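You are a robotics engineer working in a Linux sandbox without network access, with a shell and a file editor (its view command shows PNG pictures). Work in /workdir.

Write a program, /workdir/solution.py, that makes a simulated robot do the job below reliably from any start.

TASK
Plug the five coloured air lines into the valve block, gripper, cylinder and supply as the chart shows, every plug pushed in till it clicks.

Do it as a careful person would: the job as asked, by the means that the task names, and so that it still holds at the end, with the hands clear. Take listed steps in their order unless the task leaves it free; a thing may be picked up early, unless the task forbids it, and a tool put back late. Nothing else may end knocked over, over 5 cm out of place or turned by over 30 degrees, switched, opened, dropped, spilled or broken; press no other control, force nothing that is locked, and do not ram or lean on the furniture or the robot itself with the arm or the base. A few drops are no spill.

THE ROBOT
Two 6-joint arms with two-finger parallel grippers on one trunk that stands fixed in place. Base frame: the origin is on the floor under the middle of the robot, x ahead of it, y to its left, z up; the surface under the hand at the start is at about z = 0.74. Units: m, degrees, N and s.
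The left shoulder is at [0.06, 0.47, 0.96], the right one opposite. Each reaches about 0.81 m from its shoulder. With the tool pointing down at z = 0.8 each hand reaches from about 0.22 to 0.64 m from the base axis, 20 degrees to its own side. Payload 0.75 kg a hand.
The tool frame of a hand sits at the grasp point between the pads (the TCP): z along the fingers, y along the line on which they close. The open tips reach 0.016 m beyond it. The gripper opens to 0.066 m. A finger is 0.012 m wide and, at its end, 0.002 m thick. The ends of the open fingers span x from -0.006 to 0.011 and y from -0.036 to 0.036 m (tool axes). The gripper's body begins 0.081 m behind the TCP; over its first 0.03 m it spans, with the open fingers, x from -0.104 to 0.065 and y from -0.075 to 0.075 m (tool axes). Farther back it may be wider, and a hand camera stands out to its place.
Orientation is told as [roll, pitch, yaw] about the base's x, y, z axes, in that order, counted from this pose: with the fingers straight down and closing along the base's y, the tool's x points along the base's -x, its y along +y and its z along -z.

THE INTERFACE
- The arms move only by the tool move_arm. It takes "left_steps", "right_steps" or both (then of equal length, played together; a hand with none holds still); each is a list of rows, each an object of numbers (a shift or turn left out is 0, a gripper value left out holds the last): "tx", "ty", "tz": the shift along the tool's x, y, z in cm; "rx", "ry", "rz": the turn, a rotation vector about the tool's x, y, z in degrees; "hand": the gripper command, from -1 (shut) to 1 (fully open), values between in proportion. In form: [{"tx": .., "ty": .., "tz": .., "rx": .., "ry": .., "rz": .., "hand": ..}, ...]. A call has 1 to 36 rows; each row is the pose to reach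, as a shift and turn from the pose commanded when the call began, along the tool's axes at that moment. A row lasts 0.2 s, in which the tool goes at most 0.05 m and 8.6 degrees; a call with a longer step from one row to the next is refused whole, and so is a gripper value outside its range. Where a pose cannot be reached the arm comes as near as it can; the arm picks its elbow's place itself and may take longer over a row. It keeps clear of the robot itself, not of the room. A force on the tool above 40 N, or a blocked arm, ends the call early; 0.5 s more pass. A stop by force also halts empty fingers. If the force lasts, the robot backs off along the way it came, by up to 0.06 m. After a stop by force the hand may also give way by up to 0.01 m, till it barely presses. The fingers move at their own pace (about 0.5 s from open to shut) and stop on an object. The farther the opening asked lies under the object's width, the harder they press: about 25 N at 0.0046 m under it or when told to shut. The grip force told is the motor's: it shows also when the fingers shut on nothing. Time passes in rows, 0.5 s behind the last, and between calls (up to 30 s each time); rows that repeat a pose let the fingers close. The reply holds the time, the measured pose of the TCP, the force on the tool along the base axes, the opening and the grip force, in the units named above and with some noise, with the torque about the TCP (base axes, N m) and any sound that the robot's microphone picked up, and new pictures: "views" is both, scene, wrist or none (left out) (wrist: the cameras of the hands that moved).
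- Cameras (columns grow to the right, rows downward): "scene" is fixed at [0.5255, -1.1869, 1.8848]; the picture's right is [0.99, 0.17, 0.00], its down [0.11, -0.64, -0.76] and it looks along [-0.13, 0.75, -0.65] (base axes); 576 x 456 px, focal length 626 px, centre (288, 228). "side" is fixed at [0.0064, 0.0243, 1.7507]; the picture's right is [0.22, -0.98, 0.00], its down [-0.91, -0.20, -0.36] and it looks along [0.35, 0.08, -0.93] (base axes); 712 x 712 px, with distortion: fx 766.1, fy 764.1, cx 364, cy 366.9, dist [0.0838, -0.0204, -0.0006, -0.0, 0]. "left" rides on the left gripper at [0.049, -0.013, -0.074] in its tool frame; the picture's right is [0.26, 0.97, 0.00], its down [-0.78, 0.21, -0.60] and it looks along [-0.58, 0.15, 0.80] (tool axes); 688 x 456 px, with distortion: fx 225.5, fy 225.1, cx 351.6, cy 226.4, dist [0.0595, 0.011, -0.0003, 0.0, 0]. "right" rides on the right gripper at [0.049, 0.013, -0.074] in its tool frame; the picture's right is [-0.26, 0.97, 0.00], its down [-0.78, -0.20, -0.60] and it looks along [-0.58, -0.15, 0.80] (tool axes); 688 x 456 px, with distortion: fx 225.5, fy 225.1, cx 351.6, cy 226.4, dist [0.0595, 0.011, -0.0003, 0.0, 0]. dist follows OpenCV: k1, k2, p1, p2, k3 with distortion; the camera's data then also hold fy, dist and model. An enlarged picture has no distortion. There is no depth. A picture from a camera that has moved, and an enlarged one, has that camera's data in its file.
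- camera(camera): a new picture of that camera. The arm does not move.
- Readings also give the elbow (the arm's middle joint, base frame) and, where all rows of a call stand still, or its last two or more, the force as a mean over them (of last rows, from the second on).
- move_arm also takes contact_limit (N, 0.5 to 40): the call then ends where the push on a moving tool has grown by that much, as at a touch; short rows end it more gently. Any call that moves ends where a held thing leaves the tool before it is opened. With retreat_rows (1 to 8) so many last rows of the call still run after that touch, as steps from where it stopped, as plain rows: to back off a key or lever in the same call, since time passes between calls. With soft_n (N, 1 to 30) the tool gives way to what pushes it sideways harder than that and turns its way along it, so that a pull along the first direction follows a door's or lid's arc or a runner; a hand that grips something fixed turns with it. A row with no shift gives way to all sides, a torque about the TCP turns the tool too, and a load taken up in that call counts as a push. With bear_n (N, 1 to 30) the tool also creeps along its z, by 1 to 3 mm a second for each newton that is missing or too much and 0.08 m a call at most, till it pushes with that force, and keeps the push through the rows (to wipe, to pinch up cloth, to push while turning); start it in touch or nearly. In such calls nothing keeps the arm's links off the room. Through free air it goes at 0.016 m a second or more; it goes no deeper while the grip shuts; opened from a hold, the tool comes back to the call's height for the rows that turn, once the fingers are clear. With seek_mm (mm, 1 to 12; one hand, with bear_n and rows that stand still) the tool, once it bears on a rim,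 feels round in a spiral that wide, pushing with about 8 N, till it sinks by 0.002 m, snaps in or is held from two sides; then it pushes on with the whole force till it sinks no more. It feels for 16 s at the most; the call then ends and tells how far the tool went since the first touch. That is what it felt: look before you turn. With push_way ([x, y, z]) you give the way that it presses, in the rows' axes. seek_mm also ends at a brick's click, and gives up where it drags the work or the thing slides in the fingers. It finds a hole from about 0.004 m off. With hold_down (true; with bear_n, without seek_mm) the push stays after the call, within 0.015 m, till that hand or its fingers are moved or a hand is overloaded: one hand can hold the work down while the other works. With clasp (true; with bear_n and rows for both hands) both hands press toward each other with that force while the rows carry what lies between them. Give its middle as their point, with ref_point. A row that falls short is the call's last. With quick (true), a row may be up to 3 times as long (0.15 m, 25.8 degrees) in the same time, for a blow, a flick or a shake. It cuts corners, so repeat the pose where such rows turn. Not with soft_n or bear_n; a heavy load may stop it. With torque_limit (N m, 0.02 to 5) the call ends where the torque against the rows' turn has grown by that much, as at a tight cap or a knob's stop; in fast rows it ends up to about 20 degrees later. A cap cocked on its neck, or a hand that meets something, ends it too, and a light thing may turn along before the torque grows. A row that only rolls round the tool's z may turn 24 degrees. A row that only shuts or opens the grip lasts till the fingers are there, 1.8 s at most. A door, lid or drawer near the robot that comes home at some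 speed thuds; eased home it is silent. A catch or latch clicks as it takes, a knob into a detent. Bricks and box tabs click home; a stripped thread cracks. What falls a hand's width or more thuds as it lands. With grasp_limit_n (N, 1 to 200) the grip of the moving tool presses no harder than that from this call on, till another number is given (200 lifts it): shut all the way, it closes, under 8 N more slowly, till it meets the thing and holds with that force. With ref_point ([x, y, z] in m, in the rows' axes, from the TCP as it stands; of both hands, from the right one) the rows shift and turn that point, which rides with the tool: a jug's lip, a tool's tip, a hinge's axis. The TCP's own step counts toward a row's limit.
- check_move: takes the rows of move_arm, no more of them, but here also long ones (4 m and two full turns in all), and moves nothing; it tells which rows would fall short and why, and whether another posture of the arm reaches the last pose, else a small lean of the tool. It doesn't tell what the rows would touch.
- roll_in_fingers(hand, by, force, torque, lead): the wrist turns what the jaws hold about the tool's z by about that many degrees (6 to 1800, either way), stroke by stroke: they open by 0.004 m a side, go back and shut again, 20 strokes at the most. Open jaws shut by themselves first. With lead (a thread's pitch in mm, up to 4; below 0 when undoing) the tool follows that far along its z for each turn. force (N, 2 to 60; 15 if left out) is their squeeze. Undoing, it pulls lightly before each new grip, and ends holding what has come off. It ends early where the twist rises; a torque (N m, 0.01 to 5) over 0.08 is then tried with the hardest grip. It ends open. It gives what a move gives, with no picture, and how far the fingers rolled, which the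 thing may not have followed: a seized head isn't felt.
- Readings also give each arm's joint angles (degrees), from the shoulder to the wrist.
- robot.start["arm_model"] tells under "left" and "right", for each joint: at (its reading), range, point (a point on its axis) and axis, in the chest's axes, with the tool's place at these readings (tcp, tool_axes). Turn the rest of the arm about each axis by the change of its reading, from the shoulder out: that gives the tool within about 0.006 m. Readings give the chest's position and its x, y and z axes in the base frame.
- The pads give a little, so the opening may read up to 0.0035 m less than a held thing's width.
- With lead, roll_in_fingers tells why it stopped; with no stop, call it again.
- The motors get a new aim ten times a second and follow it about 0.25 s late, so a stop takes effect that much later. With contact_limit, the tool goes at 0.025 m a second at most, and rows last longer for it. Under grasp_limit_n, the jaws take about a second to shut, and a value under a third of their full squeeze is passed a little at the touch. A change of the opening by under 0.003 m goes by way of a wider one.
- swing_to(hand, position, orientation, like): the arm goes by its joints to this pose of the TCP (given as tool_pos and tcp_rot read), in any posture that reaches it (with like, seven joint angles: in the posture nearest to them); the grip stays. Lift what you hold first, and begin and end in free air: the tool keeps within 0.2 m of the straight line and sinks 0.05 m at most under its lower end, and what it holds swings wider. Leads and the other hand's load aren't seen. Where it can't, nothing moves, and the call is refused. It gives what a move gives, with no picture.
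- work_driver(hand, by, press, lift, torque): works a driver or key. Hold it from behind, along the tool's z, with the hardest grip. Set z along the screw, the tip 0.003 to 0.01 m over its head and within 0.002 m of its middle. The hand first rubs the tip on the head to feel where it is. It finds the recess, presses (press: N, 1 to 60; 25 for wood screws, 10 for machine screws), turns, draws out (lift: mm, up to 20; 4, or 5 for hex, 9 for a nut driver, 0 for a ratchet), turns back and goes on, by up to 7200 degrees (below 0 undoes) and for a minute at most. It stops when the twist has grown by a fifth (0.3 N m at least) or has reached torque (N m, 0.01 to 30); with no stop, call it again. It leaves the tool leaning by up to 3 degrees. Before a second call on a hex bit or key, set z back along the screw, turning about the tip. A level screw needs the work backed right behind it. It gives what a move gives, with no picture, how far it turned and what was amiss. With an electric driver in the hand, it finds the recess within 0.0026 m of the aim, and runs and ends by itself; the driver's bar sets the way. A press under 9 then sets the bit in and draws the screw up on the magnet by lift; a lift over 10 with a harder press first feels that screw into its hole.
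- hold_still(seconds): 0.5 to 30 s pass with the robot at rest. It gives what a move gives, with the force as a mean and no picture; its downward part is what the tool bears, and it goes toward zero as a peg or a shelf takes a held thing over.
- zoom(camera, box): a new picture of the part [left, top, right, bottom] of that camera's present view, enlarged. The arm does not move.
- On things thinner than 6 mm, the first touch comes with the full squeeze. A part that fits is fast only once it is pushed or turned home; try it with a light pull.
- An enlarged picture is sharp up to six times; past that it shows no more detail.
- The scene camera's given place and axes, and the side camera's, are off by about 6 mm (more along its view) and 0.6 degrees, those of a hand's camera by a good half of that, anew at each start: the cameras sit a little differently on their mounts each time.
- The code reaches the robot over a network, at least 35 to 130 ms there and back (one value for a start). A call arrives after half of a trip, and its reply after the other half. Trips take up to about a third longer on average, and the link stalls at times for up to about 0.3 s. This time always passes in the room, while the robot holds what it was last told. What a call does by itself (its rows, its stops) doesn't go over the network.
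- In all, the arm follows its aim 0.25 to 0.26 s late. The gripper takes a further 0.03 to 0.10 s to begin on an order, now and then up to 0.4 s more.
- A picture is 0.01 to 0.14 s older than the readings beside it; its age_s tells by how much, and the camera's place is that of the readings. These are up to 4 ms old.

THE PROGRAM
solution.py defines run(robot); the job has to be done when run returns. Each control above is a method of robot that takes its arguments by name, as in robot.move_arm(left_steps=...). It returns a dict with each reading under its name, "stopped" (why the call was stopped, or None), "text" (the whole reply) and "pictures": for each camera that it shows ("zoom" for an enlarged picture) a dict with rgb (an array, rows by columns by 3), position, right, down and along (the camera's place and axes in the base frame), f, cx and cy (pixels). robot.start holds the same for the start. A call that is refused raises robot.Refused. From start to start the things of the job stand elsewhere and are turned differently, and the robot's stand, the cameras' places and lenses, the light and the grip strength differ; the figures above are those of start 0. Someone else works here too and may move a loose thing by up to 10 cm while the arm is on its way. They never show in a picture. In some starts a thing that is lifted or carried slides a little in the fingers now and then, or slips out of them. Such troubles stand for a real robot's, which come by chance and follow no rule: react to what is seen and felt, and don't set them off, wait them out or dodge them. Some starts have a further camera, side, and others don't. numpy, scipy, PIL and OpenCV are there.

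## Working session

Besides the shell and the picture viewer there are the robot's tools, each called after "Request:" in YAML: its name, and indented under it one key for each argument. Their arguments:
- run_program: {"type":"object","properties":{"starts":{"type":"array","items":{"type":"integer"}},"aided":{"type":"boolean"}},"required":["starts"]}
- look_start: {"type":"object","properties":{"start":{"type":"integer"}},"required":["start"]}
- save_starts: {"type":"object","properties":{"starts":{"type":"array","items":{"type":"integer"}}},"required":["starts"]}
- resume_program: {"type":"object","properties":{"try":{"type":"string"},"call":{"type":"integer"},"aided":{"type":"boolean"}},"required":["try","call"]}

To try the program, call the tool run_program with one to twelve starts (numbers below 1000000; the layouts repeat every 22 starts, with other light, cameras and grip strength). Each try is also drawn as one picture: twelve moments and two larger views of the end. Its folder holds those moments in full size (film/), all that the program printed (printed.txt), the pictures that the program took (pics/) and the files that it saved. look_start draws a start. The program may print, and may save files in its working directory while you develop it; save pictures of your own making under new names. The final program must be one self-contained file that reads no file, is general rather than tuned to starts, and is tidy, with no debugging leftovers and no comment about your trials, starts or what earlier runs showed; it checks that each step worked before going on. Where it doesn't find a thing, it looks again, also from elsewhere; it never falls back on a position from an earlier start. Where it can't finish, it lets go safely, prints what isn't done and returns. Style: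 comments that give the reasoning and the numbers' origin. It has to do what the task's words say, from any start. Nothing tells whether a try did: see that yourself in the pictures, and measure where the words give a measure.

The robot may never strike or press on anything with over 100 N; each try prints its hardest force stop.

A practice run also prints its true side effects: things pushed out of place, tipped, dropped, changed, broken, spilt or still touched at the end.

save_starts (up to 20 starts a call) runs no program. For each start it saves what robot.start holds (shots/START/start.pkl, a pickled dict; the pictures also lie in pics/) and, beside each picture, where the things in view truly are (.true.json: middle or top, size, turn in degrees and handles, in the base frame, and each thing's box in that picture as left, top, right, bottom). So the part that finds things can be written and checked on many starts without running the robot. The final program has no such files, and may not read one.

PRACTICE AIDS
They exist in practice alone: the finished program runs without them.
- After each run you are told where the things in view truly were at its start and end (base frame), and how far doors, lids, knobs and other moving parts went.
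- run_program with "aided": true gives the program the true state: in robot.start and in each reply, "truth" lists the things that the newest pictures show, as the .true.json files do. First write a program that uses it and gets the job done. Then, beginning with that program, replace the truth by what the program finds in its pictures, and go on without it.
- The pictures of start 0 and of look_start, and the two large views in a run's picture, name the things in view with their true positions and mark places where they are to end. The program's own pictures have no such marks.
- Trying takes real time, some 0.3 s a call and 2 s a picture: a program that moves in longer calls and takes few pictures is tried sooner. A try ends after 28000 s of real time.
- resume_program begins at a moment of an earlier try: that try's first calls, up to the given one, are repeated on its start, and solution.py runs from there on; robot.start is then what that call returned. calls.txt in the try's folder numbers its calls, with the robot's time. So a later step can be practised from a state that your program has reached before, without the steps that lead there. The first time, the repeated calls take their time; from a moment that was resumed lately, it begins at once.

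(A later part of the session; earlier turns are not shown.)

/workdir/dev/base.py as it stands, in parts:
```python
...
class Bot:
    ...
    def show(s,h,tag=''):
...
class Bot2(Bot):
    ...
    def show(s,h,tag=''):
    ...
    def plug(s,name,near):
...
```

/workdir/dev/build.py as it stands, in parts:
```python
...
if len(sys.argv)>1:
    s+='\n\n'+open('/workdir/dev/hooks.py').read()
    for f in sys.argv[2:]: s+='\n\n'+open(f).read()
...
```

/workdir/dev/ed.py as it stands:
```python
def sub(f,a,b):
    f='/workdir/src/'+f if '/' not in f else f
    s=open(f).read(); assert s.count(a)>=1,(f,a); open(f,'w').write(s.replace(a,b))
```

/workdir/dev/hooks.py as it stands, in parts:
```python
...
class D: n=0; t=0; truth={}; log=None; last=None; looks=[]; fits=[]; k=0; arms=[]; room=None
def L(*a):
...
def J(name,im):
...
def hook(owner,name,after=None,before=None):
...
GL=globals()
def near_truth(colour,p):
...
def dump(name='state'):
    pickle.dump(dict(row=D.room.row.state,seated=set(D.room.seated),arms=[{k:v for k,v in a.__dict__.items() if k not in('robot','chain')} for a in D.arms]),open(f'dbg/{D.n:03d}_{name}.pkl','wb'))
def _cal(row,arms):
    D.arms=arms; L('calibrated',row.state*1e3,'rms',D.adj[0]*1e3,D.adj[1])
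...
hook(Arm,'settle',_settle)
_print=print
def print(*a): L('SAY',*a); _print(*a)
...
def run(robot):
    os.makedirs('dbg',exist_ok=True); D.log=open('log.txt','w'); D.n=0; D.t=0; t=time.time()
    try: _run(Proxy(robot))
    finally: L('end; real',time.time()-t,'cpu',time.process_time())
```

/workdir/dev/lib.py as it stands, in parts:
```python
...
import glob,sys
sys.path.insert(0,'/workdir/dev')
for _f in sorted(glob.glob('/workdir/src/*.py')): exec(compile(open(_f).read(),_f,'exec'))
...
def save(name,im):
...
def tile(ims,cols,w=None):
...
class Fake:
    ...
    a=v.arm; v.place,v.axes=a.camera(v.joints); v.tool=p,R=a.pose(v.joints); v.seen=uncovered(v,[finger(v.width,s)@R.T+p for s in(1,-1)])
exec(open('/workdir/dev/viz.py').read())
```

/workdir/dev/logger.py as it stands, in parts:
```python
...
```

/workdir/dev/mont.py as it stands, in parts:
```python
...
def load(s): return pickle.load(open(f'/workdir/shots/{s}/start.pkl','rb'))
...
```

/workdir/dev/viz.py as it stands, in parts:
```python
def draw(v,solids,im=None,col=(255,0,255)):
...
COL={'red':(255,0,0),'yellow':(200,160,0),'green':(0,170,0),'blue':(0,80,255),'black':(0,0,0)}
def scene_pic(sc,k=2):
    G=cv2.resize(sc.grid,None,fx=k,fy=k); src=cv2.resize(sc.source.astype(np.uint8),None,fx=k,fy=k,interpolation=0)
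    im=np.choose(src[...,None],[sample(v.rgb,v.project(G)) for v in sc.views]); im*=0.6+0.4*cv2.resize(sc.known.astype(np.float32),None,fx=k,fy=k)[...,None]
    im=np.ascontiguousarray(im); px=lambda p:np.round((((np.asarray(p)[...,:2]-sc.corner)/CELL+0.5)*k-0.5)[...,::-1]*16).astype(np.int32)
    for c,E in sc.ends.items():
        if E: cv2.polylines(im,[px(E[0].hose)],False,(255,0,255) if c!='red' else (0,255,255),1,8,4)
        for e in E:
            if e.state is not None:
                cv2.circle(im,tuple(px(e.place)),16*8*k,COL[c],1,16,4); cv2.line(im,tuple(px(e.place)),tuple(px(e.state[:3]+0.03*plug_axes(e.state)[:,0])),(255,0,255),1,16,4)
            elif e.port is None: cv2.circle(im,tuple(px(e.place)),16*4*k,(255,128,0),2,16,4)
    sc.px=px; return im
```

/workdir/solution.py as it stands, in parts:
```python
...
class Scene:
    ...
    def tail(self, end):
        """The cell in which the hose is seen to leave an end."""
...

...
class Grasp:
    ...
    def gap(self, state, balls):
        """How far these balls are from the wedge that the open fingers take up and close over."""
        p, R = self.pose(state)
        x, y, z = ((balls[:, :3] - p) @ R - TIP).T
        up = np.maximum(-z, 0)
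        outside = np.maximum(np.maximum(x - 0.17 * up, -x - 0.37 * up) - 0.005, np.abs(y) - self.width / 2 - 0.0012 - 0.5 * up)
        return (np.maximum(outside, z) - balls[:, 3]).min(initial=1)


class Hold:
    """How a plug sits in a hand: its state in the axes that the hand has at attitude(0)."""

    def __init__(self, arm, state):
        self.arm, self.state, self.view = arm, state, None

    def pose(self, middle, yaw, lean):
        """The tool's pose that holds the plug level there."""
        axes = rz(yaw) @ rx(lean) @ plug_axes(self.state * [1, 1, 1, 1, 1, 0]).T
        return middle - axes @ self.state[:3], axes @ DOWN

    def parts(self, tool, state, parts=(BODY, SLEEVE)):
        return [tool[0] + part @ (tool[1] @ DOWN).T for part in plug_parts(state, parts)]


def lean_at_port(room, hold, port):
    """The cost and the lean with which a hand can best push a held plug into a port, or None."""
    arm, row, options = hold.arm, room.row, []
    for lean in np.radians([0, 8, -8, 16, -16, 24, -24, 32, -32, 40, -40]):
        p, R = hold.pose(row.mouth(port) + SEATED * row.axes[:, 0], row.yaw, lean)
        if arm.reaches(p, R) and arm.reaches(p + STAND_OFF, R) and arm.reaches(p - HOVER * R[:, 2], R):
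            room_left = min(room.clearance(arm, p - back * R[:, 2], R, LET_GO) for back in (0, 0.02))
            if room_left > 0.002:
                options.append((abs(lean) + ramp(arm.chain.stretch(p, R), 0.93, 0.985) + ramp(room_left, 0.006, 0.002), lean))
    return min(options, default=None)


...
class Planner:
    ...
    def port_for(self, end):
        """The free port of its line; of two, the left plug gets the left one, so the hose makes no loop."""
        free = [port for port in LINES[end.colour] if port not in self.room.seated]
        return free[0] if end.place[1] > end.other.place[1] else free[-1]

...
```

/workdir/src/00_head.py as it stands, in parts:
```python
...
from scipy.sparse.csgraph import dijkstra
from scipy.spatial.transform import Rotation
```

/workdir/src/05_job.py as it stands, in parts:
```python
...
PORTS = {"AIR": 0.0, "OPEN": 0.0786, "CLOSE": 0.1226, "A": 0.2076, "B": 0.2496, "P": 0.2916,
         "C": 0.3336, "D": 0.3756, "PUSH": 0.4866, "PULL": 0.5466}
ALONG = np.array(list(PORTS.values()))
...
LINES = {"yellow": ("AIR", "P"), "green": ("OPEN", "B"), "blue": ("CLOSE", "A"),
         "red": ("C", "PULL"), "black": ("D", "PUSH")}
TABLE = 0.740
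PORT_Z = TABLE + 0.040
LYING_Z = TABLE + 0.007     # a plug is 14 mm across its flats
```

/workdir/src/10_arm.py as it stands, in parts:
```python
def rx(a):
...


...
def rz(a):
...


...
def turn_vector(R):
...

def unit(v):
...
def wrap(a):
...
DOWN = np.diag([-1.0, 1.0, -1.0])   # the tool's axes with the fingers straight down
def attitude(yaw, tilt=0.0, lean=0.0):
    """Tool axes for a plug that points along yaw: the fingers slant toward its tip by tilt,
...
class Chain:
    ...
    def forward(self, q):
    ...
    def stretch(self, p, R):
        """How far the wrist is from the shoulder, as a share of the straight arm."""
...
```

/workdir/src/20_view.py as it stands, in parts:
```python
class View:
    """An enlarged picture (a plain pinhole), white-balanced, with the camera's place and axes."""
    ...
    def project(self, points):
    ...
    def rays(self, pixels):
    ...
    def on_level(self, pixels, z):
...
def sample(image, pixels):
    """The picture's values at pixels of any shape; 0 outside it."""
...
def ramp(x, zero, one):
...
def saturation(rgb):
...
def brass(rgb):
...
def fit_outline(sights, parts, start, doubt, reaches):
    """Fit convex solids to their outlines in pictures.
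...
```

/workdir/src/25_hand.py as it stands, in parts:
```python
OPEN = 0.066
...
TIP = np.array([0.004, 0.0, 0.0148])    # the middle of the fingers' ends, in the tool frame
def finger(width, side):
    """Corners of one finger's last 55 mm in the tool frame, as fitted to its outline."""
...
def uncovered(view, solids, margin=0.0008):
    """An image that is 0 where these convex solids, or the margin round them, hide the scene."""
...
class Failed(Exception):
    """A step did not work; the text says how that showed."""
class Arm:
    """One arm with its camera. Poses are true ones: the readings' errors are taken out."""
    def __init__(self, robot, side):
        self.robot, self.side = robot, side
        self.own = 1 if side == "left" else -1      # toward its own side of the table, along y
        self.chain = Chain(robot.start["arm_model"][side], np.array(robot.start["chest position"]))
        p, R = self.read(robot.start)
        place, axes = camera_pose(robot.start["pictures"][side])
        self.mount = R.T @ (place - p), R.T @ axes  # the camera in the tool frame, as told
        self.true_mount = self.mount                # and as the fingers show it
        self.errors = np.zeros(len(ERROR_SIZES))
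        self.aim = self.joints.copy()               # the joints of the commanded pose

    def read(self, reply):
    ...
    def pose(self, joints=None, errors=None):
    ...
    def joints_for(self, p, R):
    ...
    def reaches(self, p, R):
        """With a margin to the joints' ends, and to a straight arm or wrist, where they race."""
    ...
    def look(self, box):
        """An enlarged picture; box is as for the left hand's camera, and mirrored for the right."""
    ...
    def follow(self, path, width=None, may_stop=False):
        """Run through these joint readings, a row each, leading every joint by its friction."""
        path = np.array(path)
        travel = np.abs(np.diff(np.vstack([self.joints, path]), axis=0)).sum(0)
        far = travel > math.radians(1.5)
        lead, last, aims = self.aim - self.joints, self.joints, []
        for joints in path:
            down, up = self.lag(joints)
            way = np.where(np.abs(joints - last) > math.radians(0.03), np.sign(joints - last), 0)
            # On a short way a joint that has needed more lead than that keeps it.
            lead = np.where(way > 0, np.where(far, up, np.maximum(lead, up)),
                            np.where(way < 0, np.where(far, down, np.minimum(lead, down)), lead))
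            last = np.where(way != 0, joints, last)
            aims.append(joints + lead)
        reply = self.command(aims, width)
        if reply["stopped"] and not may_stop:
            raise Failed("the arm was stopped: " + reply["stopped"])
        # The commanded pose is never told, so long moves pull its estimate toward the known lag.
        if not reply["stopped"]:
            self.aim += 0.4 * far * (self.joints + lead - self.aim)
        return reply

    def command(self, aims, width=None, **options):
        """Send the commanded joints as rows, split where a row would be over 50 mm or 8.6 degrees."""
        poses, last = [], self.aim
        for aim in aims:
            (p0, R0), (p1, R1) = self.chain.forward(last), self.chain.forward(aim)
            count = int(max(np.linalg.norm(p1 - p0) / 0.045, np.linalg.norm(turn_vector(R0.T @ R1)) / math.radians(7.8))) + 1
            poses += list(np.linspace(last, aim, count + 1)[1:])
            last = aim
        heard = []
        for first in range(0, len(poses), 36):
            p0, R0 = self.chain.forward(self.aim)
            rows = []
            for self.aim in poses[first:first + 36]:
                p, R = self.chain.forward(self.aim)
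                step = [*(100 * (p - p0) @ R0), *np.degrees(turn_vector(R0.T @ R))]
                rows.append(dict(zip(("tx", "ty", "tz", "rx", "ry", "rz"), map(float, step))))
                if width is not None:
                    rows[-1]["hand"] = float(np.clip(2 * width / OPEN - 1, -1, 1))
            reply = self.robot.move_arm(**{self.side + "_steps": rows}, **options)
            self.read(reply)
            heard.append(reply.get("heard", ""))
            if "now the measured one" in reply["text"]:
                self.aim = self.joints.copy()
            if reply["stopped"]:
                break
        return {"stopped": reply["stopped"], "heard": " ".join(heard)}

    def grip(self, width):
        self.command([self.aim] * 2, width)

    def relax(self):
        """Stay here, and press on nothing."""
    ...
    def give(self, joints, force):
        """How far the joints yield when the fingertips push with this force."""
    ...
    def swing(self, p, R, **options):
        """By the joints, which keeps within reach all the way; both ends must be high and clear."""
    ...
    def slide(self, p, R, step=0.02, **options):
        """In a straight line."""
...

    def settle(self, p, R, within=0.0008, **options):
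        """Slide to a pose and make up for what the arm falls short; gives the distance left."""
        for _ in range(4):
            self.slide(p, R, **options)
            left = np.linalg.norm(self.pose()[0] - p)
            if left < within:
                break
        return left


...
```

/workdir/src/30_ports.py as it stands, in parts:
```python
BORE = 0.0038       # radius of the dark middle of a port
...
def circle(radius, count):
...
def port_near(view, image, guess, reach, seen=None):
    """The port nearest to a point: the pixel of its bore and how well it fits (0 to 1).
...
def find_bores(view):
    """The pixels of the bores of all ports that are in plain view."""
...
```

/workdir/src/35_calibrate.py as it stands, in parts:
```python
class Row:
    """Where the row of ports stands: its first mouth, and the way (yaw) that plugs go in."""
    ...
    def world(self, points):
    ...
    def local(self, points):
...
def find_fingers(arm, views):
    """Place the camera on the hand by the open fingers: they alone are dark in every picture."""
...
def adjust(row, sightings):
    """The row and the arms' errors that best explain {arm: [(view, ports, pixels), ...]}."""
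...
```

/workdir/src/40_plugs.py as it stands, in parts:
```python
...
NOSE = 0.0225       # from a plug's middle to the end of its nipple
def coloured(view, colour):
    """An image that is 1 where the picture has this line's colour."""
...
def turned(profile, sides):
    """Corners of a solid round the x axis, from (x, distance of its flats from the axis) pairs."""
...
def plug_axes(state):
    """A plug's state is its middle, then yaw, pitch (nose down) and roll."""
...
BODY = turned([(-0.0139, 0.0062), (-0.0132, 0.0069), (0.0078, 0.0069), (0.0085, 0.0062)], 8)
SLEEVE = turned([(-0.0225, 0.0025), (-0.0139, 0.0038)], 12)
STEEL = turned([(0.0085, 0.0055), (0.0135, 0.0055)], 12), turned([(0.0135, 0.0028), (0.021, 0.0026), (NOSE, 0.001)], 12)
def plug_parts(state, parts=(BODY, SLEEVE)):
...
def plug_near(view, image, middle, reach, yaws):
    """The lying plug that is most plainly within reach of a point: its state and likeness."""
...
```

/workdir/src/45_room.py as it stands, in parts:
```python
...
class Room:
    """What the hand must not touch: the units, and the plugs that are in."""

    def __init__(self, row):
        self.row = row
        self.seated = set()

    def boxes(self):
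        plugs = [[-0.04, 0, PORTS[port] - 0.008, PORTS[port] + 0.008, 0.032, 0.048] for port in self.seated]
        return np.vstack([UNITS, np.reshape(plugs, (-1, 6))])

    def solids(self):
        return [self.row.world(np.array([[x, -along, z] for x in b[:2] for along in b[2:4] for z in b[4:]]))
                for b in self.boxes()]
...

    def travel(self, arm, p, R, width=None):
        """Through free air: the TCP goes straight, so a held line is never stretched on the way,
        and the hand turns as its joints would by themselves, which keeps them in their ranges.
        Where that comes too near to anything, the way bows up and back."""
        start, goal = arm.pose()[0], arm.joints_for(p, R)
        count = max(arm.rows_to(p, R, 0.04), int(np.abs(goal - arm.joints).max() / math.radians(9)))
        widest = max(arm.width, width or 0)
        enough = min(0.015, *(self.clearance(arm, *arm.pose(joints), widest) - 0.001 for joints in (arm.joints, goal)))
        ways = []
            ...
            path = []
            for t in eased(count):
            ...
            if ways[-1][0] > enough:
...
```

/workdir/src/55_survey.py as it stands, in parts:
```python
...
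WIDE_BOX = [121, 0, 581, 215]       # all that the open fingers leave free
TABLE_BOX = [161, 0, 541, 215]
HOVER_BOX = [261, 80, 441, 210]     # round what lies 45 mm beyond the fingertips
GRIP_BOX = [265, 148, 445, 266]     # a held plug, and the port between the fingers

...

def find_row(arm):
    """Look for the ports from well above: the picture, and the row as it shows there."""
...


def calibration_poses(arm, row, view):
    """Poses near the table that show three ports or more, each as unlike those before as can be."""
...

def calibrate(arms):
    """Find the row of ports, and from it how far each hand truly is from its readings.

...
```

```bash
cd /workdir && cat > dev/st.py <<'E'
from lib import *
import pickle
for s in(2,11):
    O=pickle.load(open(f'/workdir/runs/013_start{s}/steps.pkl','rb'))
    A=np.degrees([o[1] for o in O]);Q=np.degrees([o[2] for o in O]);K=[o[0] for o in O]
    print('start',s,'wait creep',np.abs([Q[i]-Q[i-1] for i in range(len(K)) if K[i]=='wait']).mean(0))
    # backlash fit per joint: band, per-group offset
    for j in range(6):
        best=None
        for b in np.arange(0.02,1.2,0.01):
            res=[]
            for g in range(8):
                a=A[g*11:g*11+11,j];q=Q[g*11:g*11+11,j]; r=[]
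                for s0 in(-1,1):
                    x=a[0]-s0*b; xs=[x]
                    for k in range(1,11): x=np.clip(x,a[k]-b,a[k]+b); xs.append(x)
                    e=q-xs; r.append(e-e.mean())
                res.append(min(r,key=lambda e:e@e))
            e=np.sqrt(np.mean(np.square(res)))
            if best is None or e<best[0]: best=e,b
        print(' joint',j,'half band %.2f rms %.3f'%best[::-1], ' lag range by group',np.array([[(A-Q)[g*11:g*11+11,j].min(),(A-Q)[g*11:g*11+11,j].max()] for g in range(8)]).round(2).T.tolist())
    for j in(0,1,2,4): print(j,'aim',A[11:22,j]-A[11,j],'\n  q  ',Q[11:22,j]-A[11,j])
E
python3 dev/st.py
```

```text
start 2 wait creep [0.02 0.02 0.05 0.08 0.06 0.11]
 joint 0 half band 0.10 rms 0.071  lag range by group [[-0.12, -0.14, -0.28, -0.44, -0.11, -0.19, -0.26, -0.23], [0.24, 0.16, 0.06, 0.17, 0.13, 0.13, 0.18, 0.19]]
 joint 1 half band 0.74 rms 0.113  lag range by group [[-0.89, -1.63, -1.21, -1.07, -1.03, -0.9, -0.84, -0.82], [0.87, 0.65, 0.45, 0.4, 0.49, 0.49, -0.34, 0.63]]
 joint 2 half band 0.40 rms 0.222  lag range by group [[-0.47, -0.45, 0.24, -0.27, -0.79, -0.29, -0.42, -0.32], [0.56, 1.15, 1.52, 0.96, 0.83, 1.05, 0.83, 0.73]]
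 joint 3 half band 0.28 rms 0.174  lag range by group [[-0.78, -0.44, -0.25, -0.62, -0.96, -0.62, -0.81, -0.99], [-0.03, 0.38, 0.54, 0.47, -0.02, 0.09, 0.18, 0.12]]
 joint 4 half band 0.26 rms 0.191  lag range by group [[-1.02, -0.92, -1.15, -0.94, -0.65, -0.88, -0.82, -0.97], [0.01, -0.08, -0.43, -0.36, 0.32, 0.07, 0.25, 0.23]]
 joint 5 half band 0.10 rms 0.246  lag range by group [[-0.25, -0.44, -0.56, -0.35, -0.09, -0.33, -0.41, -0.18], [0.56, 0.17, 0.09, 0.52, 0.5, 0.81, 0.97, 0.77]]
0 aim [0.   0.05 0.1  0.05 0.3  1.3  1.3  1.35 0.35 0.47 1.47] 
  q   [-0.01 -0.04 -0.03 -0.01  0.14  1.4   1.4   1.4   0.49  0.49  1.45]
1 aim [ 0.   -0.07 -0.14 -1.54 -1.37  0.03  0.03  1.43  1.36  0.66 -0.74] 
  q   [-0.65 -0.41 -0.4  -0.38 -0.45 -0.2  -0.22  1.14  1.3   1.22  0.89]
2 aim [0.   0.5  2.5  2.25 2.   3.   3.   2.75 0.75 0.85 0.75] 
  q   [0.45 0.19 1.35 1.48 1.57 1.85 2.   1.91 0.32 0.52 0.33]
4 aim [ 0.   -0.25  0.   -2.   -1.75 -0.75 -0.75 -2.75 -3.   -2.9  -2.8 ] 
  q   [ 0.08  0.27  0.54 -1.33 -1.39 -0.34 -0.46 -1.89 -2.08 -2.41 -2.12]
start 11 wait creep [0.02 0.03 0.06 0.08 0.08 0.07]
 joint 0 half band 0.11 rms 0.090  lag range by group [[-0.41, -0.19, -0.16, -0.4, -0.39, -0.22, -0.27, -0.28], [0.17, 0.19, 0.29, 0.18, 0.09, 0.16, -0.01, 0.13]]
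 joint 1 half band 0.79 rms 0.116  lag range by group [[-1.05, -1.3, -0.99, -1.09, -0.72, -1.63, -1.68, -1.68], [0.06, 0.51, 0.72, 0.57, -0.13, 0.17, 0.17, 0.49]]
 joint 2 half band 0.38 rms 0.219  lag range by group [[0.53, 0.35, -0.27, -0.18, -0.11, 0.16, 0.3, 0.48], [2.24, 1.33, 1.07, 0.94, 0.62, 1.29, 1.06, 1.51]]
 joint 3 half band 0.17 rms 0.137  lag range by group [[-0.49, -0.81, -0.35, -1.02, -0.79, -0.93, -0.32, -0.53], [0.17, -0.16, 0.26, -0.29, -0.35, -0.34, 0.35, 0.43]]
 joint 4 half band 0.20 rms 0.184  lag range by group [[-1.78, -0.85, -0.73, -0.95, -0.78, -1.29, -1.03, -1.03], [-0.52, 0.09, 0.1, -0.02, -0.11, -0.17, -0.38, -0.12]]
 joint 5 half band 0.17 rms 0.196  lag range by group [[-0.19, -0.18, -0.41, -0.23, -0.33, -0.02, -0.63, -0.63], [0.29, 0.62, 0.25, 0.93, 0.46, 0.48, 0.43, 0.39]]
0 aim [ 0.   -0.12  0.12  0.08 -0.17  0.08  0.08  1.08  1.58  1.62  1.58] 
  q   [ 0.14  0.07  0.07  0.03 -0.17 -0.11 -0.1   1.09  1.7   1.7   1.71]
1 aim [ 0.    0.07 -0.1   0.07  0.42  0.6   0.6   0.77  2.17  2.52  2.17] 
  q   [1.3  1.16 1.15 1.08 1.13 1.13 1.13 1.05 1.66 2.32 2.38]
2 aim [0.   0.5  1.   2.   2.25 2.5  2.5  3.   2.9  1.9  2.  ] 
  q   [-0.68 -0.54 -0.    0.72  0.96  1.17  1.27  1.93  2.23  1.55  1.45]
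4 aim [0.   1.   1.5  1.75 2.75 1.75 1.75 2.75 2.5  2.   3.  ] 
  q   [0.38 1.44 1.7  2.2  3.07 2.59 2.37 2.93 2.91 2.85 2.91]
```

```bash
cd /workdir && cat >> dev/lib.py <<'E'
import pickle,os,json
def looks(run):
    """Views of a hooked run, by my call number"""
    d='/workdir/runs/'+run; out={}; files=sorted(glob.glob(d+'/pics/*_zoom.png'),key=lambda f:int(os.path.basename(f).split('_')[0]))
    with open(d+'/looks.pkl','rb') as f:
        for png in files:
            try: l=pickle.load(f)
            except EOFError: break
            l['png']=png; out[l['n']]=l
    return out
def view_of(l):
    v=View(dict(rgb=cv2.imread(l['png'])[...,::-1],f=l['f'],cx=l['centre'][0],cy=l['centre'][1]),l['place'],l['axes'])
    v.joints,v.tool,v.n,v.truth=l['joints'],l['tool'],l['n'],l['truth']; p,R=v.tool
    v.seen=uncovered(v,[finger(l['width'],s)@R.T+p for s in(1,-1)]); return v
def state_of(run,n):
    """arms, room and survey views at the scene made at call n"""
    d='/workdir/runs/'+run; S=pickle.load(open(f'{d}/dbg/{n:03d}_state.pkl','rb'))
    fk=Fake(pickle.load(open('/workdir/shots/0/start.pkl','rb'))); arms=[]
    for dd in S['arms']:
        a=Arm(fk,dd['side']); a.__dict__.update(dd); arms.append(a)
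    room=Room(Row(*S['row'])); room.seated=S['seated']
    line=[l for l in open(d+'/log.txt') if ' scene ' in l and int(l[1:].split()[0])==n][0]
    LK=looks(run); ns=eval(line[line.index('scene [')+6:line.index(']',line.index('scene ['))+1])
    return arms,room,[view_of(LK[k]) for k in ns]
E
sed -i "s/if k not in('robot','chain')/if k not in('robot','chain')/" dev/hooks.py
cat > dev/lk.py <<'E'
"""lk.py run n1 n2 ... : montage of looks (dbg jpg if there is one)"""
from lib import *
run=sys.argv[1]; LK=looks(run); ims=[]
for n in map(int,sys.argv[2:]):
    g=glob.glob(f'/workdir/runs/{run}/dbg/{n:03d}_*.jpg'); g=[x for x in g if 'scene' not in x]
    im=np.ascontiguousarray(cv2.imread(g[0] if g else LK[n]['png'])[...,::-1]); cv2.putText(im,str(n),(6,24),0,0.8,(255,0,255),2); ims.append(im)
save('a',tile(ims,min(4,len(ims)),460 if len(ims)>3 else 600))
E
cd dev && python3 lk.py 012_start5 245 256 63 219 281 400 86 97
```

```text
(no output)
```

View /workdir/v/a.png

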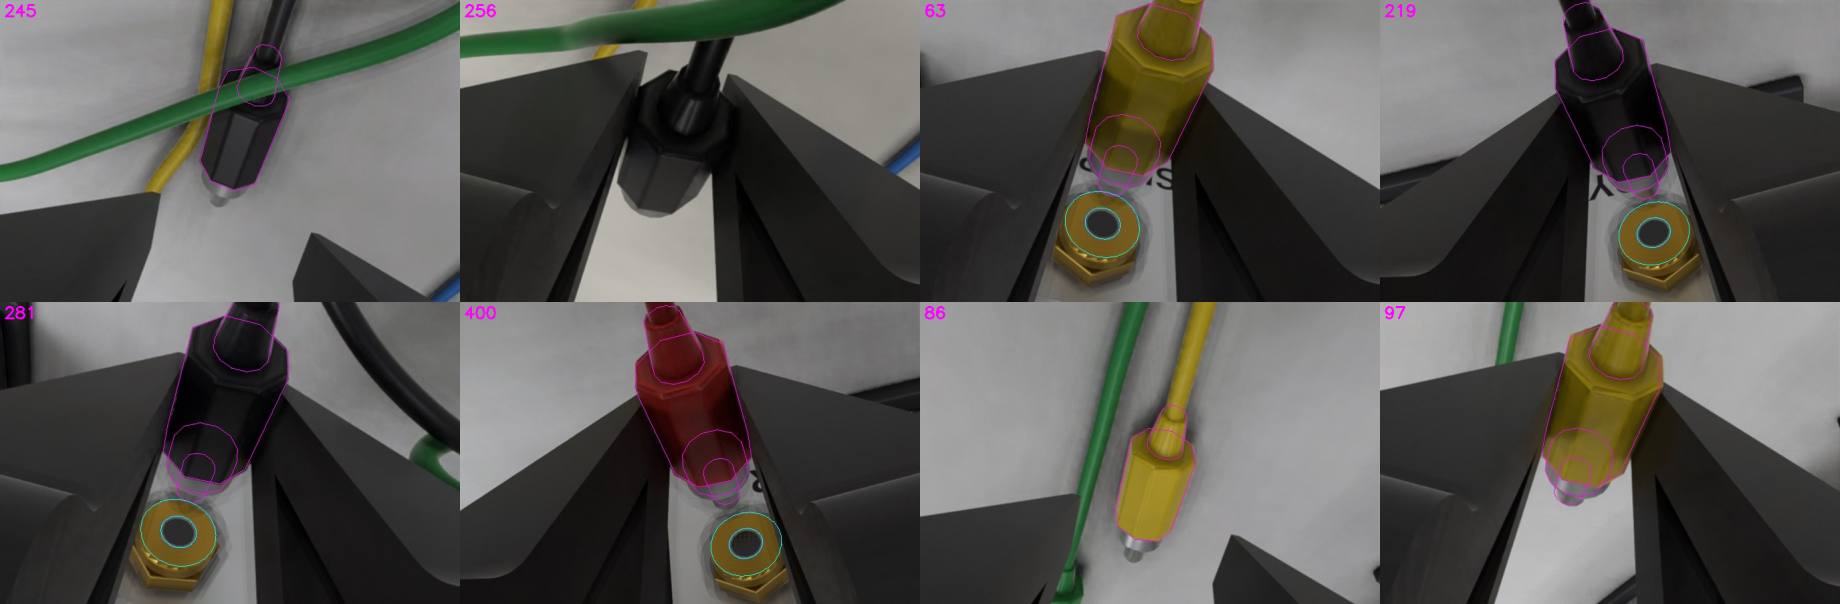

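```bash
cd /workdir && python3 - <<'E'
import sys; sys.path.insert(0,'dev')
from ed import sub
f='25_hand.py'
sub(f,'''        poses, last = [], self.aim
        for aim in aims:
            (p0, R0), (p1, R1) = self.chain.forward(last), self.chain.forward(aim)
            count = int(max(np.linalg.norm(p1 - p0) / 0.045, np.linalg.norm(turn_vector(R0.T @ R1)) / math.radians(7.8))) + 1
            poses += list(np.linspace(last, aim, count + 1)[1:])
            last = aim
''','''        def split(a, b):
            (p0, R0), (p1, R1) = self.chain.forward(a), self.chain.forward(b)
            if np.linalg.norm(p1 - p0) < 0.048 and np.linalg.norm(turn_vector(R0.T @ R1)) < math.radians(8.3):
                return [b]
            return split(a, (a + b) / 2) + split((a + b) / 2, b)

        poses = [pose for a, b in zip([self.aim, *aims], aims) for pose in split(a, b)]
''')
sub(f,"def command(self, aims, width=None, **options):","def command(self, aims, width=None):")
sub(f,'''            reply = self.robot.move_arm(**{self.side + "_steps": rows}, **options)
''','''            reply = self.robot.move_arm(**{self.side + "_steps": rows})
''')
sub(f,"> math.radians(0.03), np.sign","> math.radians(0.08), np.sign")
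sub(f,'''    def settle(self, p, R, within=0.0008, **options):
        """Slide to a pose and make up for what the arm falls short; gives the distance left."""
        for _ in range(4):
            self.slide(p, R, **options)
            left = np.linalg.norm(self.pose()[0] - p)
            if left < within:
                break
        return left
''','''    def settle(self, p, R, within, **options):
        """Slide to a pose till the arm is within (x, y, z) of it; each move scatters by 1 mm."""
        for _ in range(4):
            self.slide(p, R, **options)
            if (np.abs(self.pose()[0] - p) < within).all():
                break

    def back_off(self, distance, **options):
        """Draw the fingers out the way that they point."""
        p, R = self.pose()
        self.slide(p - distance * R[:, 2], R, step=0.015, **options)
''')
sub(f,"self.command([self.aim] * 2, width)","return self.command([self.aim], width)")

f='45_room.py'
sub(f,'''    """What the hand must not touch: the units, and the plugs that are in."""

    def __init__(self, row):
        self.row = row
''','''    """What a hand must not touch: the units, the plugs that are in, and the other arm."""

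    def __init__(self, row, arms):
        self.row, self.arms = row, arms
''')
sub(f,'''        start, goal = arm.pose()[0], arm.joints_for(p, R)
''','''        for other in self.arms:
            if other is not arm and not other.resting():
                self.travel(other, *other.rest)
        start, goal = arm.pose()[0], arm.joints_for(p, R)
''')
E
grep -n "rest_pose" -r src | head -20
```

```text
src/80_run.py:28:        room.travel(arm, *rest_pose(arm))
src/55_survey.py:9:def rest_pose(arm):
src/55_survey.py:53:        arm.swing(*rest_pose(arm), width=OPEN)
src/55_survey.py:74:        Room(row).travel(arm, *rest_pose(arm))
src/55_survey.py:90:        room.travel(arm, *rest_pose(arm))
```

```bash
cd /workdir && python3 - <<'E'
import sys; sys.path.insert(0,'dev')
from ed import sub
f='45_room.py'
sub(f,'''    def __init__(self, row, arms):
        self.row, self.arms = row, arms
        self.seated = set()
''','''    def __init__(self):
        self.row = None
        self.seated = set()     # ports whose plugs have clicked
        self.working = None     # the arm that is over the table; the other one rests
''')
sub(f,'''        for other in self.arms:
            if other is not arm and not other.resting():
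                self.travel(other, *other.rest)
''','''        self.make_way(arm)
''')
sub(f,'''    def travel(self, arm''','''    def make_way(self, arm):
        if self.working not in (None, arm):
            self.travel(self.working, *self.working.rest)
        self.working = arm

    def travel(self, arm''')
f='25_hand.py'
sub(f,'''        p, R = self.read(robot.start)
''','''        self.rest = np.array([0.25, 0.45 * self.own, 1.05]), attitude(0)    # out of the other's way and sight
        p, R = self.read(robot.start)
''')
f='55_survey.py'
s=open('src/'+f).read()
s=s[:s.index('def rest_pose')]+s[s.index('def find_row'):s.index('def calibrate(')]+'''def calibrate(arms, room):
    """Find the row of ports, and from it how far each hand truly is from its readings.

    The readings are some degrees off, which is centimetres at arm's length. The ports are a known
    pattern at a known height, so pictures of them from many postures tell those errors."""
    sightings = {}
    for arm in arms:
        arm.swing(*arm.rest, width=OPEN)
    for arm in arms:
        room.make_way(arm)
        first, names, row = find_row(arm)
        sightings[arm] = [(first, list(names), find_bores(first)[list(names.values())])]
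        room.row, miss = adjust(room.row or row, sightings)
        views, poses = [first], calibration_poses(arm, room.row, first)
        for count in (7, 4, 4):
            for pose in sorted(itertools.islice(poses, count), key=lambda pose: -arm.joints_for(*pose)[5]):
                room.travel(arm, *pose)
                view = arm.look(WIDE_BOX)
                views.append(view)
                bores = find_bores(view)
                apart = np.linalg.norm(room.row.mouths[:, None] - view.on_level(bores, PORT_Z), axis=2)
                ports = np.flatnonzero(apart.min(1, initial=1) < 0.018)    # under half their least spacing
                if len(ports):
                    sightings[arm].append((view, ports, bores[apart[ports].argmin(1)]))
                    room.row, miss = adjust(room.row, sightings)
            fingers = find_fingers(arm, views)
            room.row, miss = adjust(room.row, sightings)
            if len(sightings[arm]) >= 7 and miss < 0.0007 and fingers > 0.6:
                break


def survey(arms, room, shift=0.0):
    """Each hand looks down on its half of the table: up to the units, then at the near edge."""
    views = []
    for arm in sorted(arms, key=lambda arm: arm is not room.working):
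        for back, tilt in ((0.14, 12), (0.17, -10)):
            p = room.row.world(np.array([-back, shift - ALONG[-1] / 2 + 0.2 * arm.own, 0.35]))
            R = attitude(-arm.own * math.radians(15), math.radians(tilt))    # the camera is turned so on the hand
            while arm.chain.stretch(p, R) > 0.97:
                p += 0.01 * unit(arm.chain.shoulder - p)
            room.travel(arm, p, R, OPEN)
            views.append(arm.look(TABLE_BOX))
    return views
'''
s=s.replace("GRIP_BOX = [265, 148, 445, 266]","GRIP_BOX = [258, 140, 450, 266]")
open('src/'+f,'w').write(s)
E
cat > src/50_scene.py <<'E'

CELL = 0.002
HOSE = 0.43         # from sleeve to sleeve
HOSE_Z = TABLE + 0.0025
SLEEVE_END = 0.036  # how far a seated plug stands out of its port


class End:
    """One end of a line: in a port, lying (state), or out of sight (neither)."""

    def __init__(self, colour, tail, state=None, port=None):
        self.colour, self.tail, self.state, self.port = colour, tail[:2], state, port
        self.hose = self.other = None    # its hose from the tail on, a point every 5 mm, and the other end


class Scene:
    """The plugs and hoses on the table, from pictures taken high above it."""

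    def __init__(self, views, room):
        self.views, self.room = views, room
        self.corner = room.row.origin[:2] + [-0.42, -0.84]
        self.places = self.corner + CELL * np.stack(np.mgrid[:240, :570], -1)
        for view in views:
            clear = np.pad(view.seen * uncovered(view, room.solids(), 0.0003), 1).astype(np.uint8)
            view.inside = ramp(cv2.distanceTransform(clear, cv2.DIST_L2, 3)[1:-1, 1:-1], 0, 40) ** 0.5
        self.images = {colour: [coloured(view, colour) for view in views] for colour in LINES}
        self.grids, self.maps, self.sources = {}, {}, {}
        for colour, images in self.images.items():
            self.grids[colour] = self.surface(room.seated.intersection(LINES[colour]))
            self.maps[colour], self.sources[colour] = self.lay(images, self.grids[colour])
        colourless, self.source = self.lay([1 - saturation(view.rgb) for view in views], self.surface([]))
        self.busy = np.maximum(np.max(list(self.maps.values()), 0), 0.5 * (self.source < 0))
        bare = (self.busy < 0.4) & (colourless > 0.8)
        # The table is the outline of the largest bare patch; the dark beyond it is no black line.
        patches = ndimage.label(ndimage.binary_dilation(ndimage.binary_erosion(bare, iterations=2), iterations=5))[0]
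        largest = bare & (patches == np.bincount(patches.ravel(), (bare & (patches > 0)).ravel()).argmax())
        table = cv2.fillConvexPoly(np.zeros(bare.shape, np.uint8), cv2.convexHull(cv2.findNonZero(largest.astype(np.uint8))), 1)
        self.inland = ndimage.distance_transform_edt(table) * CELL
        self.maps["black"] *= self.inland > 0.003
        self.ends = {colour: self.find_line(colour) for colour in LINES}

    def surface(self, ports):
        """Where a hose is to be expected: on the table, but from a port it takes 130 mm to sink to it."""
        raised = np.zeros(self.places.shape[:2])
        for port in ports:
            apart = np.linalg.norm(self.places - self.room.row.mouth(port)[:2], axis=2)
            raised = np.maximum(raised, ramp(apart - SLEEVE_END, 0.13, 0))
        return np.dstack([self.places, HOSE_Z + (PORT_Z - HOSE_Z) * raised ** 2 * (3 - 2 * raised)])

    def lay(self, images, grid):
        """A map, and which picture each cell is from (-1: none): the steepest, away from any border."""
        pixels = [view.project(grid) for view in self.views]
        merits = [sample(view.inside, at) * unit(view.place - grid)[..., 2] for view, at in zip(self.views, pixels)]
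        source = np.where(np.max(merits, 0) > 0.05, np.argmax(merits, 0), -1)
        return sum(sample(image, at) * (source == k) for k, (image, at) in enumerate(zip(images, pixels))), source

    def cell(self, points):
        cells = np.round((np.asarray(points)[..., :2] - self.corner) / CELL).astype(int)
        return tuple(np.moveaxis(np.clip(cells, 0, np.array(self.source.shape) - 1), -1, 0))

    def shows_in(self, colour, port):
        """Whether the colour is where the back of a seated plug would be."""
        row = self.room.row
        spots = row.mouth(port) + np.array([[-back, side, 0] for back in (0.022, 0.027, 0.032) for side in (-0.002, 0, 0.002)]) @ row.axes.T
        return max((sample(image, view.project(spots)) * sample(view.seen, view.project(spots))).mean()
                   for view, image in zip(self.views, self.images[colour])) > 0.5

    def find_plugs(self, colour):
        """Lying plugs of a colour, the plainest first. They are where the colour is thickest."""
        thick = ndimage.gaussian_filter(self.maps[colour], 0.005 / CELL)
        thick[ndimage.uniform_filter(self.maps[colour], 25) > 0.4] = 0    # too large for a plug
        peaks = np.argwhere((thick == ndimage.maximum_filter(thick, 9)) & (thick > 0.42) & (self.sources[colour] >= 0))
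        found = []
        for cell in sorted(map(tuple, peaks), key=lambda cell: -thick[cell])[:12]:
            view, image = self.views[self.sources[colour][cell]], self.images[colour][self.sources[colour][cell]]
            middle = view.on_level(view.project(self.grids[colour][cell]), LYING_Z)
            found.append(plug_near(view, image * (view.inside > 0), middle, 0.008, np.radians(np.arange(0, 360, 15))))
        plugs = []
        for state, likeness in sorted(found, key=lambda plug: -plug[1]):
            if likeness > 0.55 and all(np.linalg.norm(state[:2] - other[:2]) > 0.012 for other in plugs):
                plugs.append(state)
        return plugs

    def find_line(self, colour):
        """The two ends of a line, or none if neither shows."""
        # The hose is the cheapest way along the colour: about 1 a cell (blurred, its middle
        # reads 0.6), 8 where something else may cover it, and 33 over bare table.
        strength = ndimage.gaussian_filter(self.maps[colour], 0.8) / 0.6 * (ndimage.uniform_filter(self.maps[colour], 13) < 0.6)
        cost = (1 / (0.03 + np.maximum(strength ** 2, 0.1 * self.busy))).ravel()
        index = np.arange(cost.size).reshape(strength.shape)
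        steps = [(index[:-1], index[1:], 1), (index[:, :-1], index[:, 1:], 1),
                 (index[:-1, :-1], index[1:, 1:], 1.414), (index[:-1, 1:], index[1:, :-1], 1.414)]
        a, b = (np.concatenate([step[k].ravel() for step in steps]) for k in (0, 1))
        length = np.concatenate([np.full(step[0].size, step[2]) for step in steps])
        graph = sparse.csr_matrix((length * (cost[a] + cost[b]) / 2, (a, b)), (cost.size,) * 2)
        ways_from = lambda end, **options: dijkstra(graph, directed=False, indices=index[self.cell(end.tail)], **options)
        points, plain = self.grids[colour].reshape(-1, 3), strength.ravel() > 0.55

        row = self.room.row
        seated = [End(colour, row.mouth(port) - (SLEEVE_END + 0.004) * row.axes[:, 0], port=port)
                  for port in LINES[colour] if port in self.room.seated]
        ends = [end for end in seated if self.shows_in(colour, end.port)]
        for state in self.find_plugs(colour) if len(ends) < 2 else []:
            end = End(colour, state[:3] - 0.024 * plug_axes(state)[:, 0], state)
            # Other small parts on the table have the same colours, but no hose.
            if (np.linalg.norm(points[plain & (ways_from(end, limit=300) < 300), :2] - end.tail, axis=1) > 0.07).any():
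                ends.append(end)
        # A plug that has clicked but doesn't show is taken to be hidden, unless it lies elsewhere.
        ends = (ends + [end for end in seated if end not in ends])[:2]
        if not ends:
            return ends
        total, before = ways_from(ends[0], return_predecessors=True)
        if len(ends) == 1:
            ends.append(End(colour, points[np.where(plain & (total < 2 * HOSE / CELL), total, 0).argmax()]))
        way = [index[self.cell(ends[1].tail)]]
        while before[way[-1]] >= 0:
            way.append(before[way[-1]])
        points = ndimage.gaussian_filter1d(points[way[::-1]], 1.5, axis=0, mode="nearest")
        walked = np.append(0, np.cumsum(np.linalg.norm(np.diff(points, axis=0), axis=1)))
        hose = np.column_stack([np.interp(np.arange(0, walked[-1] + 0.002, 0.005), walked, axis) for axis in points.T])
        ends[0].hose, ends[0].other, ends[1].hose, ends[1].other = hose, ends[1], hose[::-1], ends[0]
        return ends

    def clutter(self, colours, without=None):
        """Balls (x, y, z, radius) along these lines, less one end and the start of its hose."""
        balls = [np.zeros((0, 4))]
        for ends in filter(None, map(self.ends.get, colours)):
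            hose = without.hose[8:] if without in ends else ends[0].hose
            balls.append(np.column_stack([hose, np.full(len(hose), 0.0025)]))
            for end in ends:
                if end is not without and end.state is not None:
                    balls.append([[*(end.state[:3] + x * plug_axes(end.state)[:, 0]), radius]
                                  for x, radius in ((-0.019, 0.004), (-0.009, 0.007), (-0.003, 0.007), (0.004, 0.007), (0.018, 0.004))])
        return np.vstack(balls)
E
cat > src/60_plan.py <<'E'

HOVER = 0.045       # how far over a grasp the hand takes a last look
LET_GO = 0.024      # the opening that frees a plug
SEATED = -0.0135    # a seated plug's middle, from the mouth: its nipple is 9 mm deep
STAND_OFF = np.array([-0.075, 0, 0.028])    # from the mouth to where a plug is carried, over the other hoses


class Grasp:
    """A way to take a lying plug, by a point so far along its axis, or else a hose."""

    def __init__(self, arm, state, tilt, lean, width, along=0.0, hose=False):
        self.arm, self.state, self.hose = arm, state, hose
        self.tilt, self.lean, self.width, self.along = tilt, lean, width, along

    def pose(self, state=None):
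        """The fingertips go past the axis: for a plug to 1 mm over the table, for a hose onto it."""
        state = self.state if state is None else state
        floor, least = (-0.0007, 0.0015) if self.hose else (0.001, 0.003)
        R = attitude(state[3], self.tilt, self.lean)
        corner = 0.005 * abs(R[2, 0]) + (self.width / 2 + 0.0012) * abs(R[2, 1])    # the lowest, under the tips' middle
        point = state[:3] + self.along * plug_axes(state)[:, 0]
        depth = np.clip((point[2] - corner - TABLE - floor) / -R[2, 2], least, 0.006)
        return point + depth * R[:, 2] - R @ TIP, R

    def hold(self):
        p, R = self.pose()
        return Hold(self.arm, np.array([*(self.state[:3] - p) @ R @ DOWN, 0, self.tilt, 0]))

    def reachable(self, state=None):
        p, R = self.pose(state)
        return self.arm.reaches(p, R) and self.arm.reaches(p - HOVER * R[:, 2], R)

    def clearance(self, room, state=None):
        p, R = self.pose(state)
        return min(room.clearance(self.arm, p - back * R[:, 2], R, self.width) for back in (0, 0.02, HOVER))

    def gap(self, balls):
        """How far these balls are from the wedge that the open fingers take up and close over."""
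        p, R = self.pose()
        x, y, z = ((balls[:, :3] - p) @ R - TIP).T
        up = np.maximum(-z, 0)
        outside = np.maximum(np.maximum(x - 0.17 * up, -x - 0.37 * up) - 0.005, np.abs(y) - self.width / 2 - 0.0012 - 0.5 * up)
        return (np.maximum(outside, z) - balls[:, 3]).min(initial=1)

    def strain(self):
        """The cost of an awkward posture."""
        return ramp(self.arm.chain.stretch(*self.pose()), 0.93, 0.985) + (self.lean / 0.35) ** 2


class Hold:
    """How a plug sits in a hand: its state in the axes that the hand has at attitude(0)."""

    def __init__(self, arm, state):
        self.arm, self.state, self.view = arm, state, None

    def pose(self, middle, yaw, lean):
        """The tool's pose that holds the plug level there."""
        axes = rz(yaw) @ rx(lean) @ plug_axes(self.state * [1, 1, 1, 1, 1, 0]).T
        return middle - axes @ self.state[:3], axes @ DOWN

    def parts(self, tool, state, parts=(BODY, SLEEVE)):
        return [tool[0] + part @ (tool[1] @ DOWN).T for part in plug_parts(state, parts)]


def lean_at_port(room, hold, port):
    """The cost and the lean with which a hand can best push a held plug into a port, or None."""
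    arm, row, options = hold.arm, room.row, []
    for lean in np.radians([0, 8, -8, 16, -16, 24, -24, 32, -32, 40, -40]):
        p, R = hold.pose(row.mouth(port) + SEATED * row.axes[:, 0], row.yaw, lean)
        if arm.reaches(p, R) and arm.reaches(p + STAND_OFF, R) and arm.reaches(p - HOVER * R[:, 2], R):
            clearance = min(room.clearance(arm, p - back * R[:, 2], R, LET_GO) for back in (0, 0.02))
            if clearance > 0.002:
                options.append((abs(lean) + ramp(arm.chain.stretch(p, R), 0.93, 0.985) + ramp(clearance, 0.006, 0.002), lean))
    return min(options, default=None)


def trailed(plug, start, goals, length):
    """Where a plug ends up when its hose is drawn, by a point so far behind it, straight to each goal."""
    plugs = np.tile(plug, (len(goals), 1))
    for t in np.linspace(0, 1, 30):
        leash = plugs - (start + t * (goals - start))
        plugs -= leash * np.maximum(1 - length / np.linalg.norm(leash, axis=1, keepdims=True).clip(1e-6), 0)
    return plugs


class Planner:
    """Chooses the next move for a scene: an end, a grasp, and a port or a place to lay it."""

    def __init__(self, scene, arms, failures):
        self.scene, self.room, self.arms, self.failures = scene, scene.room, arms, failures
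        self.port_costs = {}

    def choose(self):
        """A line is finished before the next is begun, as each new loop covers more of the table.
        For the same reason those nearest the units go first, unless others lie in their way."""
        lines = []
        for colour, ends in self.scene.ends.items():
            loose = [end for end in ends if not end.port]
            if not loose:
                continue
            ways = sorted(((self.direct(end, self.scene.clutter(LINES, end)), end) for end in loose),
                          key=lambda way: way[0][0] if way[0] else math.inf)
            cost = sum(way[0] if way else 8 if self.direct(end, np.zeros((0, 4))) else 2 for way, end in ways)
            cost += 30 * min(self.room.row.origin[0] - end.tail[0] for end in loose) - 25 * (len(loose) == 1)
            lines.append((cost + 10 * sum(colour == failed for failed, _ in self.failures), ways))
        for _, ways in sorted(lines, key=lambda line: line[0]):
            way, end = ways[0]
            if way:
                return end, way[1], self.port_for(end)
            for _, end in ways:
                shift = self.shift(end)
                if shift:
                    return end, *shift
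        return None

    def port_for(self, end):
        """The free port of its line; of two, the left plug gets the left one, so the hose makes no loop."""
        free = [port for port in LINES[end.colour] if port != end.other.port]
        return free[0] if end.tail[1] > end.other.tail[1] else free[-1]

    def port_cost(self, grasp, port):
        """What it costs to take a plug so held into a port; infinite if that can't be done."""
        key = grasp.arm, grasp.tilt, grasp.along, port
        if key not in self.port_costs:
            hold = Grasp(grasp.arm, grasp.state, grasp.tilt, 0, 0.022, grasp.along).hold()
            self.port_costs[key] = (lean_at_port(self.room, hold, port) or [math.inf])[0]
        return self.port_costs[key]

    def failed_at(self, colour, point):
        return sum(colour == failed and np.linalg.norm(place[:2] - point[:2]) < 0.015 for failed, place in self.failures)

    def plug_grasps(self, end, clutter):
        """The ways to get the fingers round a lying plug and nothing else, each with its cost."""
        if end.state is None or self.failed_at(end.colour, end.state) >= 2:
            return
        clutter = clutter[np.linalg.norm(clutter[:, :2] - end.state[:2], axis=1) < 0.07]
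        for arm, tilt, lean in itertools.product(self.arms, np.radians([20, 12, 28, 36]), np.radians([0, 10, -10, 20, -20, 28, -28])):
            plain = Grasp(arm, end.state, tilt, lean, 0.022, -0.003)
            if plain.reachable():
                cost = plain.strain() + ((tilt - 0.35) / 0.28) ** 2
                for width, along in itertools.product((0.022, 0.018), (-0.003, -0.007, 0.001)):
                    grasp = Grasp(arm, end.state, tilt, lean, width, along)
                    gap = grasp.gap(clutter)
                    if gap > -0.001:
                        yield cost + 0.8 * (width < 0.02) + 120 * abs(along + 0.003) + 4 * ramp(gap, 0.004, -0.001), grasp

    def hose_grasps(self, end, k):
        """Likewise for the k-th point of an end's hose."""
        point, toward = end.hose[k], end.hose[k - 2] - end.hose[k + 2]
        if point[2] > HOSE_Z + 0.001 or self.failed_at(end.colour, point):
            return
        clutter = self.scene.clutter(LINES)
        own = np.linalg.norm(clutter[:, None, :3] - end.hose[max(k - 6, 0):k + 7], axis=2).min(1) < 1e-6
        clutter = clutter[~own & (np.linalg.norm(clutter[:, :2] - point[:2], axis=1) < 0.07)]
        for arm, flip, tilt, lean in itertools.product(self.arms, (0, math.pi), np.radians([5, 20]), np.radians([0, 12, -12, 22, -22])):
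            grasp = Grasp(arm, np.array([*point, math.atan2(toward[1], toward[0]) + flip, 0, 0]), tilt, lean, 0.014, hose=True)
            gap = grasp.gap(clutter)
            if gap > 0.001 and grasp.reachable():
                yield grasp.strain() + 2 * tilt + 3 * ramp(gap, 0.007, 0.001), grasp

    def cheapest(self, options):
        """Of (cost, grasp) pairs the cheapest that keeps clear of the units, or None."""
        best = None
        for cost, grasp in sorted(options, key=lambda option: option[0]):
            if cost >= (best[0] if best else math.inf):
                break
            clearance = grasp.clearance(self.room)
            cost += 3 * ramp(clearance, 0.008, 0.002)
            if clearance > 0.002 and not (best and cost >= best[0]):
                best = cost, grasp
        return best

    def direct(self, end, clutter):
        """The cost and the grasp that best take a plug from where it lies into its port, or None."""
        port = self.port_for(end)
        return self.cheapest((cost + self.port_cost(grasp, port), grasp) for cost, grasp in self.plug_grasps(end, clutter))

    def handy(self, state, port):
        """Whether a plug that lay free there could be taken to the port with ease."""
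        grasps = [Grasp(arm, state, tilt, 0, 0.022, -0.003) for arm in self.arms for tilt in np.radians([20, 28, 36])]
        return any(self.port_cost(grasp, port) < math.inf and grasp.reachable() and grasp.arm.chain.stretch(*grasp.pose()) < 0.95
                   for grasp in grasps)

    def shift(self, end):
        """How to bring a plug that is hemmed in, hidden or out of reach into the open: a grasp on
        it or, if need be, on its hose, and the state in which that is to be laid down."""
        handles = []
        for arm in self.arms:
            best = self.cheapest(option for option in self.plug_grasps(end, self.scene.clutter(LINES, end)) if option[1].arm is arm)
            handles += [(*best, 0.0)] if best else []
        for k in range(4, len(end.hose) - 4, 3):
            options = list(self.hose_grasps(end, k))
            for arm in self.arms:
                best = self.cheapest(option for option in options if option[1].arm is arm)
                handles += [(best[0] + 2 + 0.1 * k, best[1], 0.024 + 0.005 * k)] if best else []
        best = None
        for cost, grasp, length in sorted(handles, key=lambda handle: handle[0]):
            if best and cost > best[0]:
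                break
            goal = self.goal_for(end, grasp, length)
            if goal and not (best and cost + goal[0] > best[0]):
                best = cost + goal[0], grasp, goal[1]
        return best and best[1:]

    def goal_for(self, end, grasp, length):
        """The cost and the state to which best to move a grasp that is so far behind the plug's middle."""
        scene, row, start = self.scene, self.room.row, grasp.state[:2]
        goals = row.world(np.array(list(itertools.product(np.arange(-0.27, -0.07, 0.015), np.arange(-0.62, 0.09, 0.015), [0]))))[:, :2]
        middle = end.tail if end.state is None else end.state[:2]
        direction = lambda way: np.arctan2(way[..., 1], way[..., 0])
        if grasp.hose:
            plugs = trailed(middle, start, goals, length)
            yaws = direction(plugs - goals)
            turns = wrap(yaws - direction(middle - start))
            costs = np.abs(turns)
        else:
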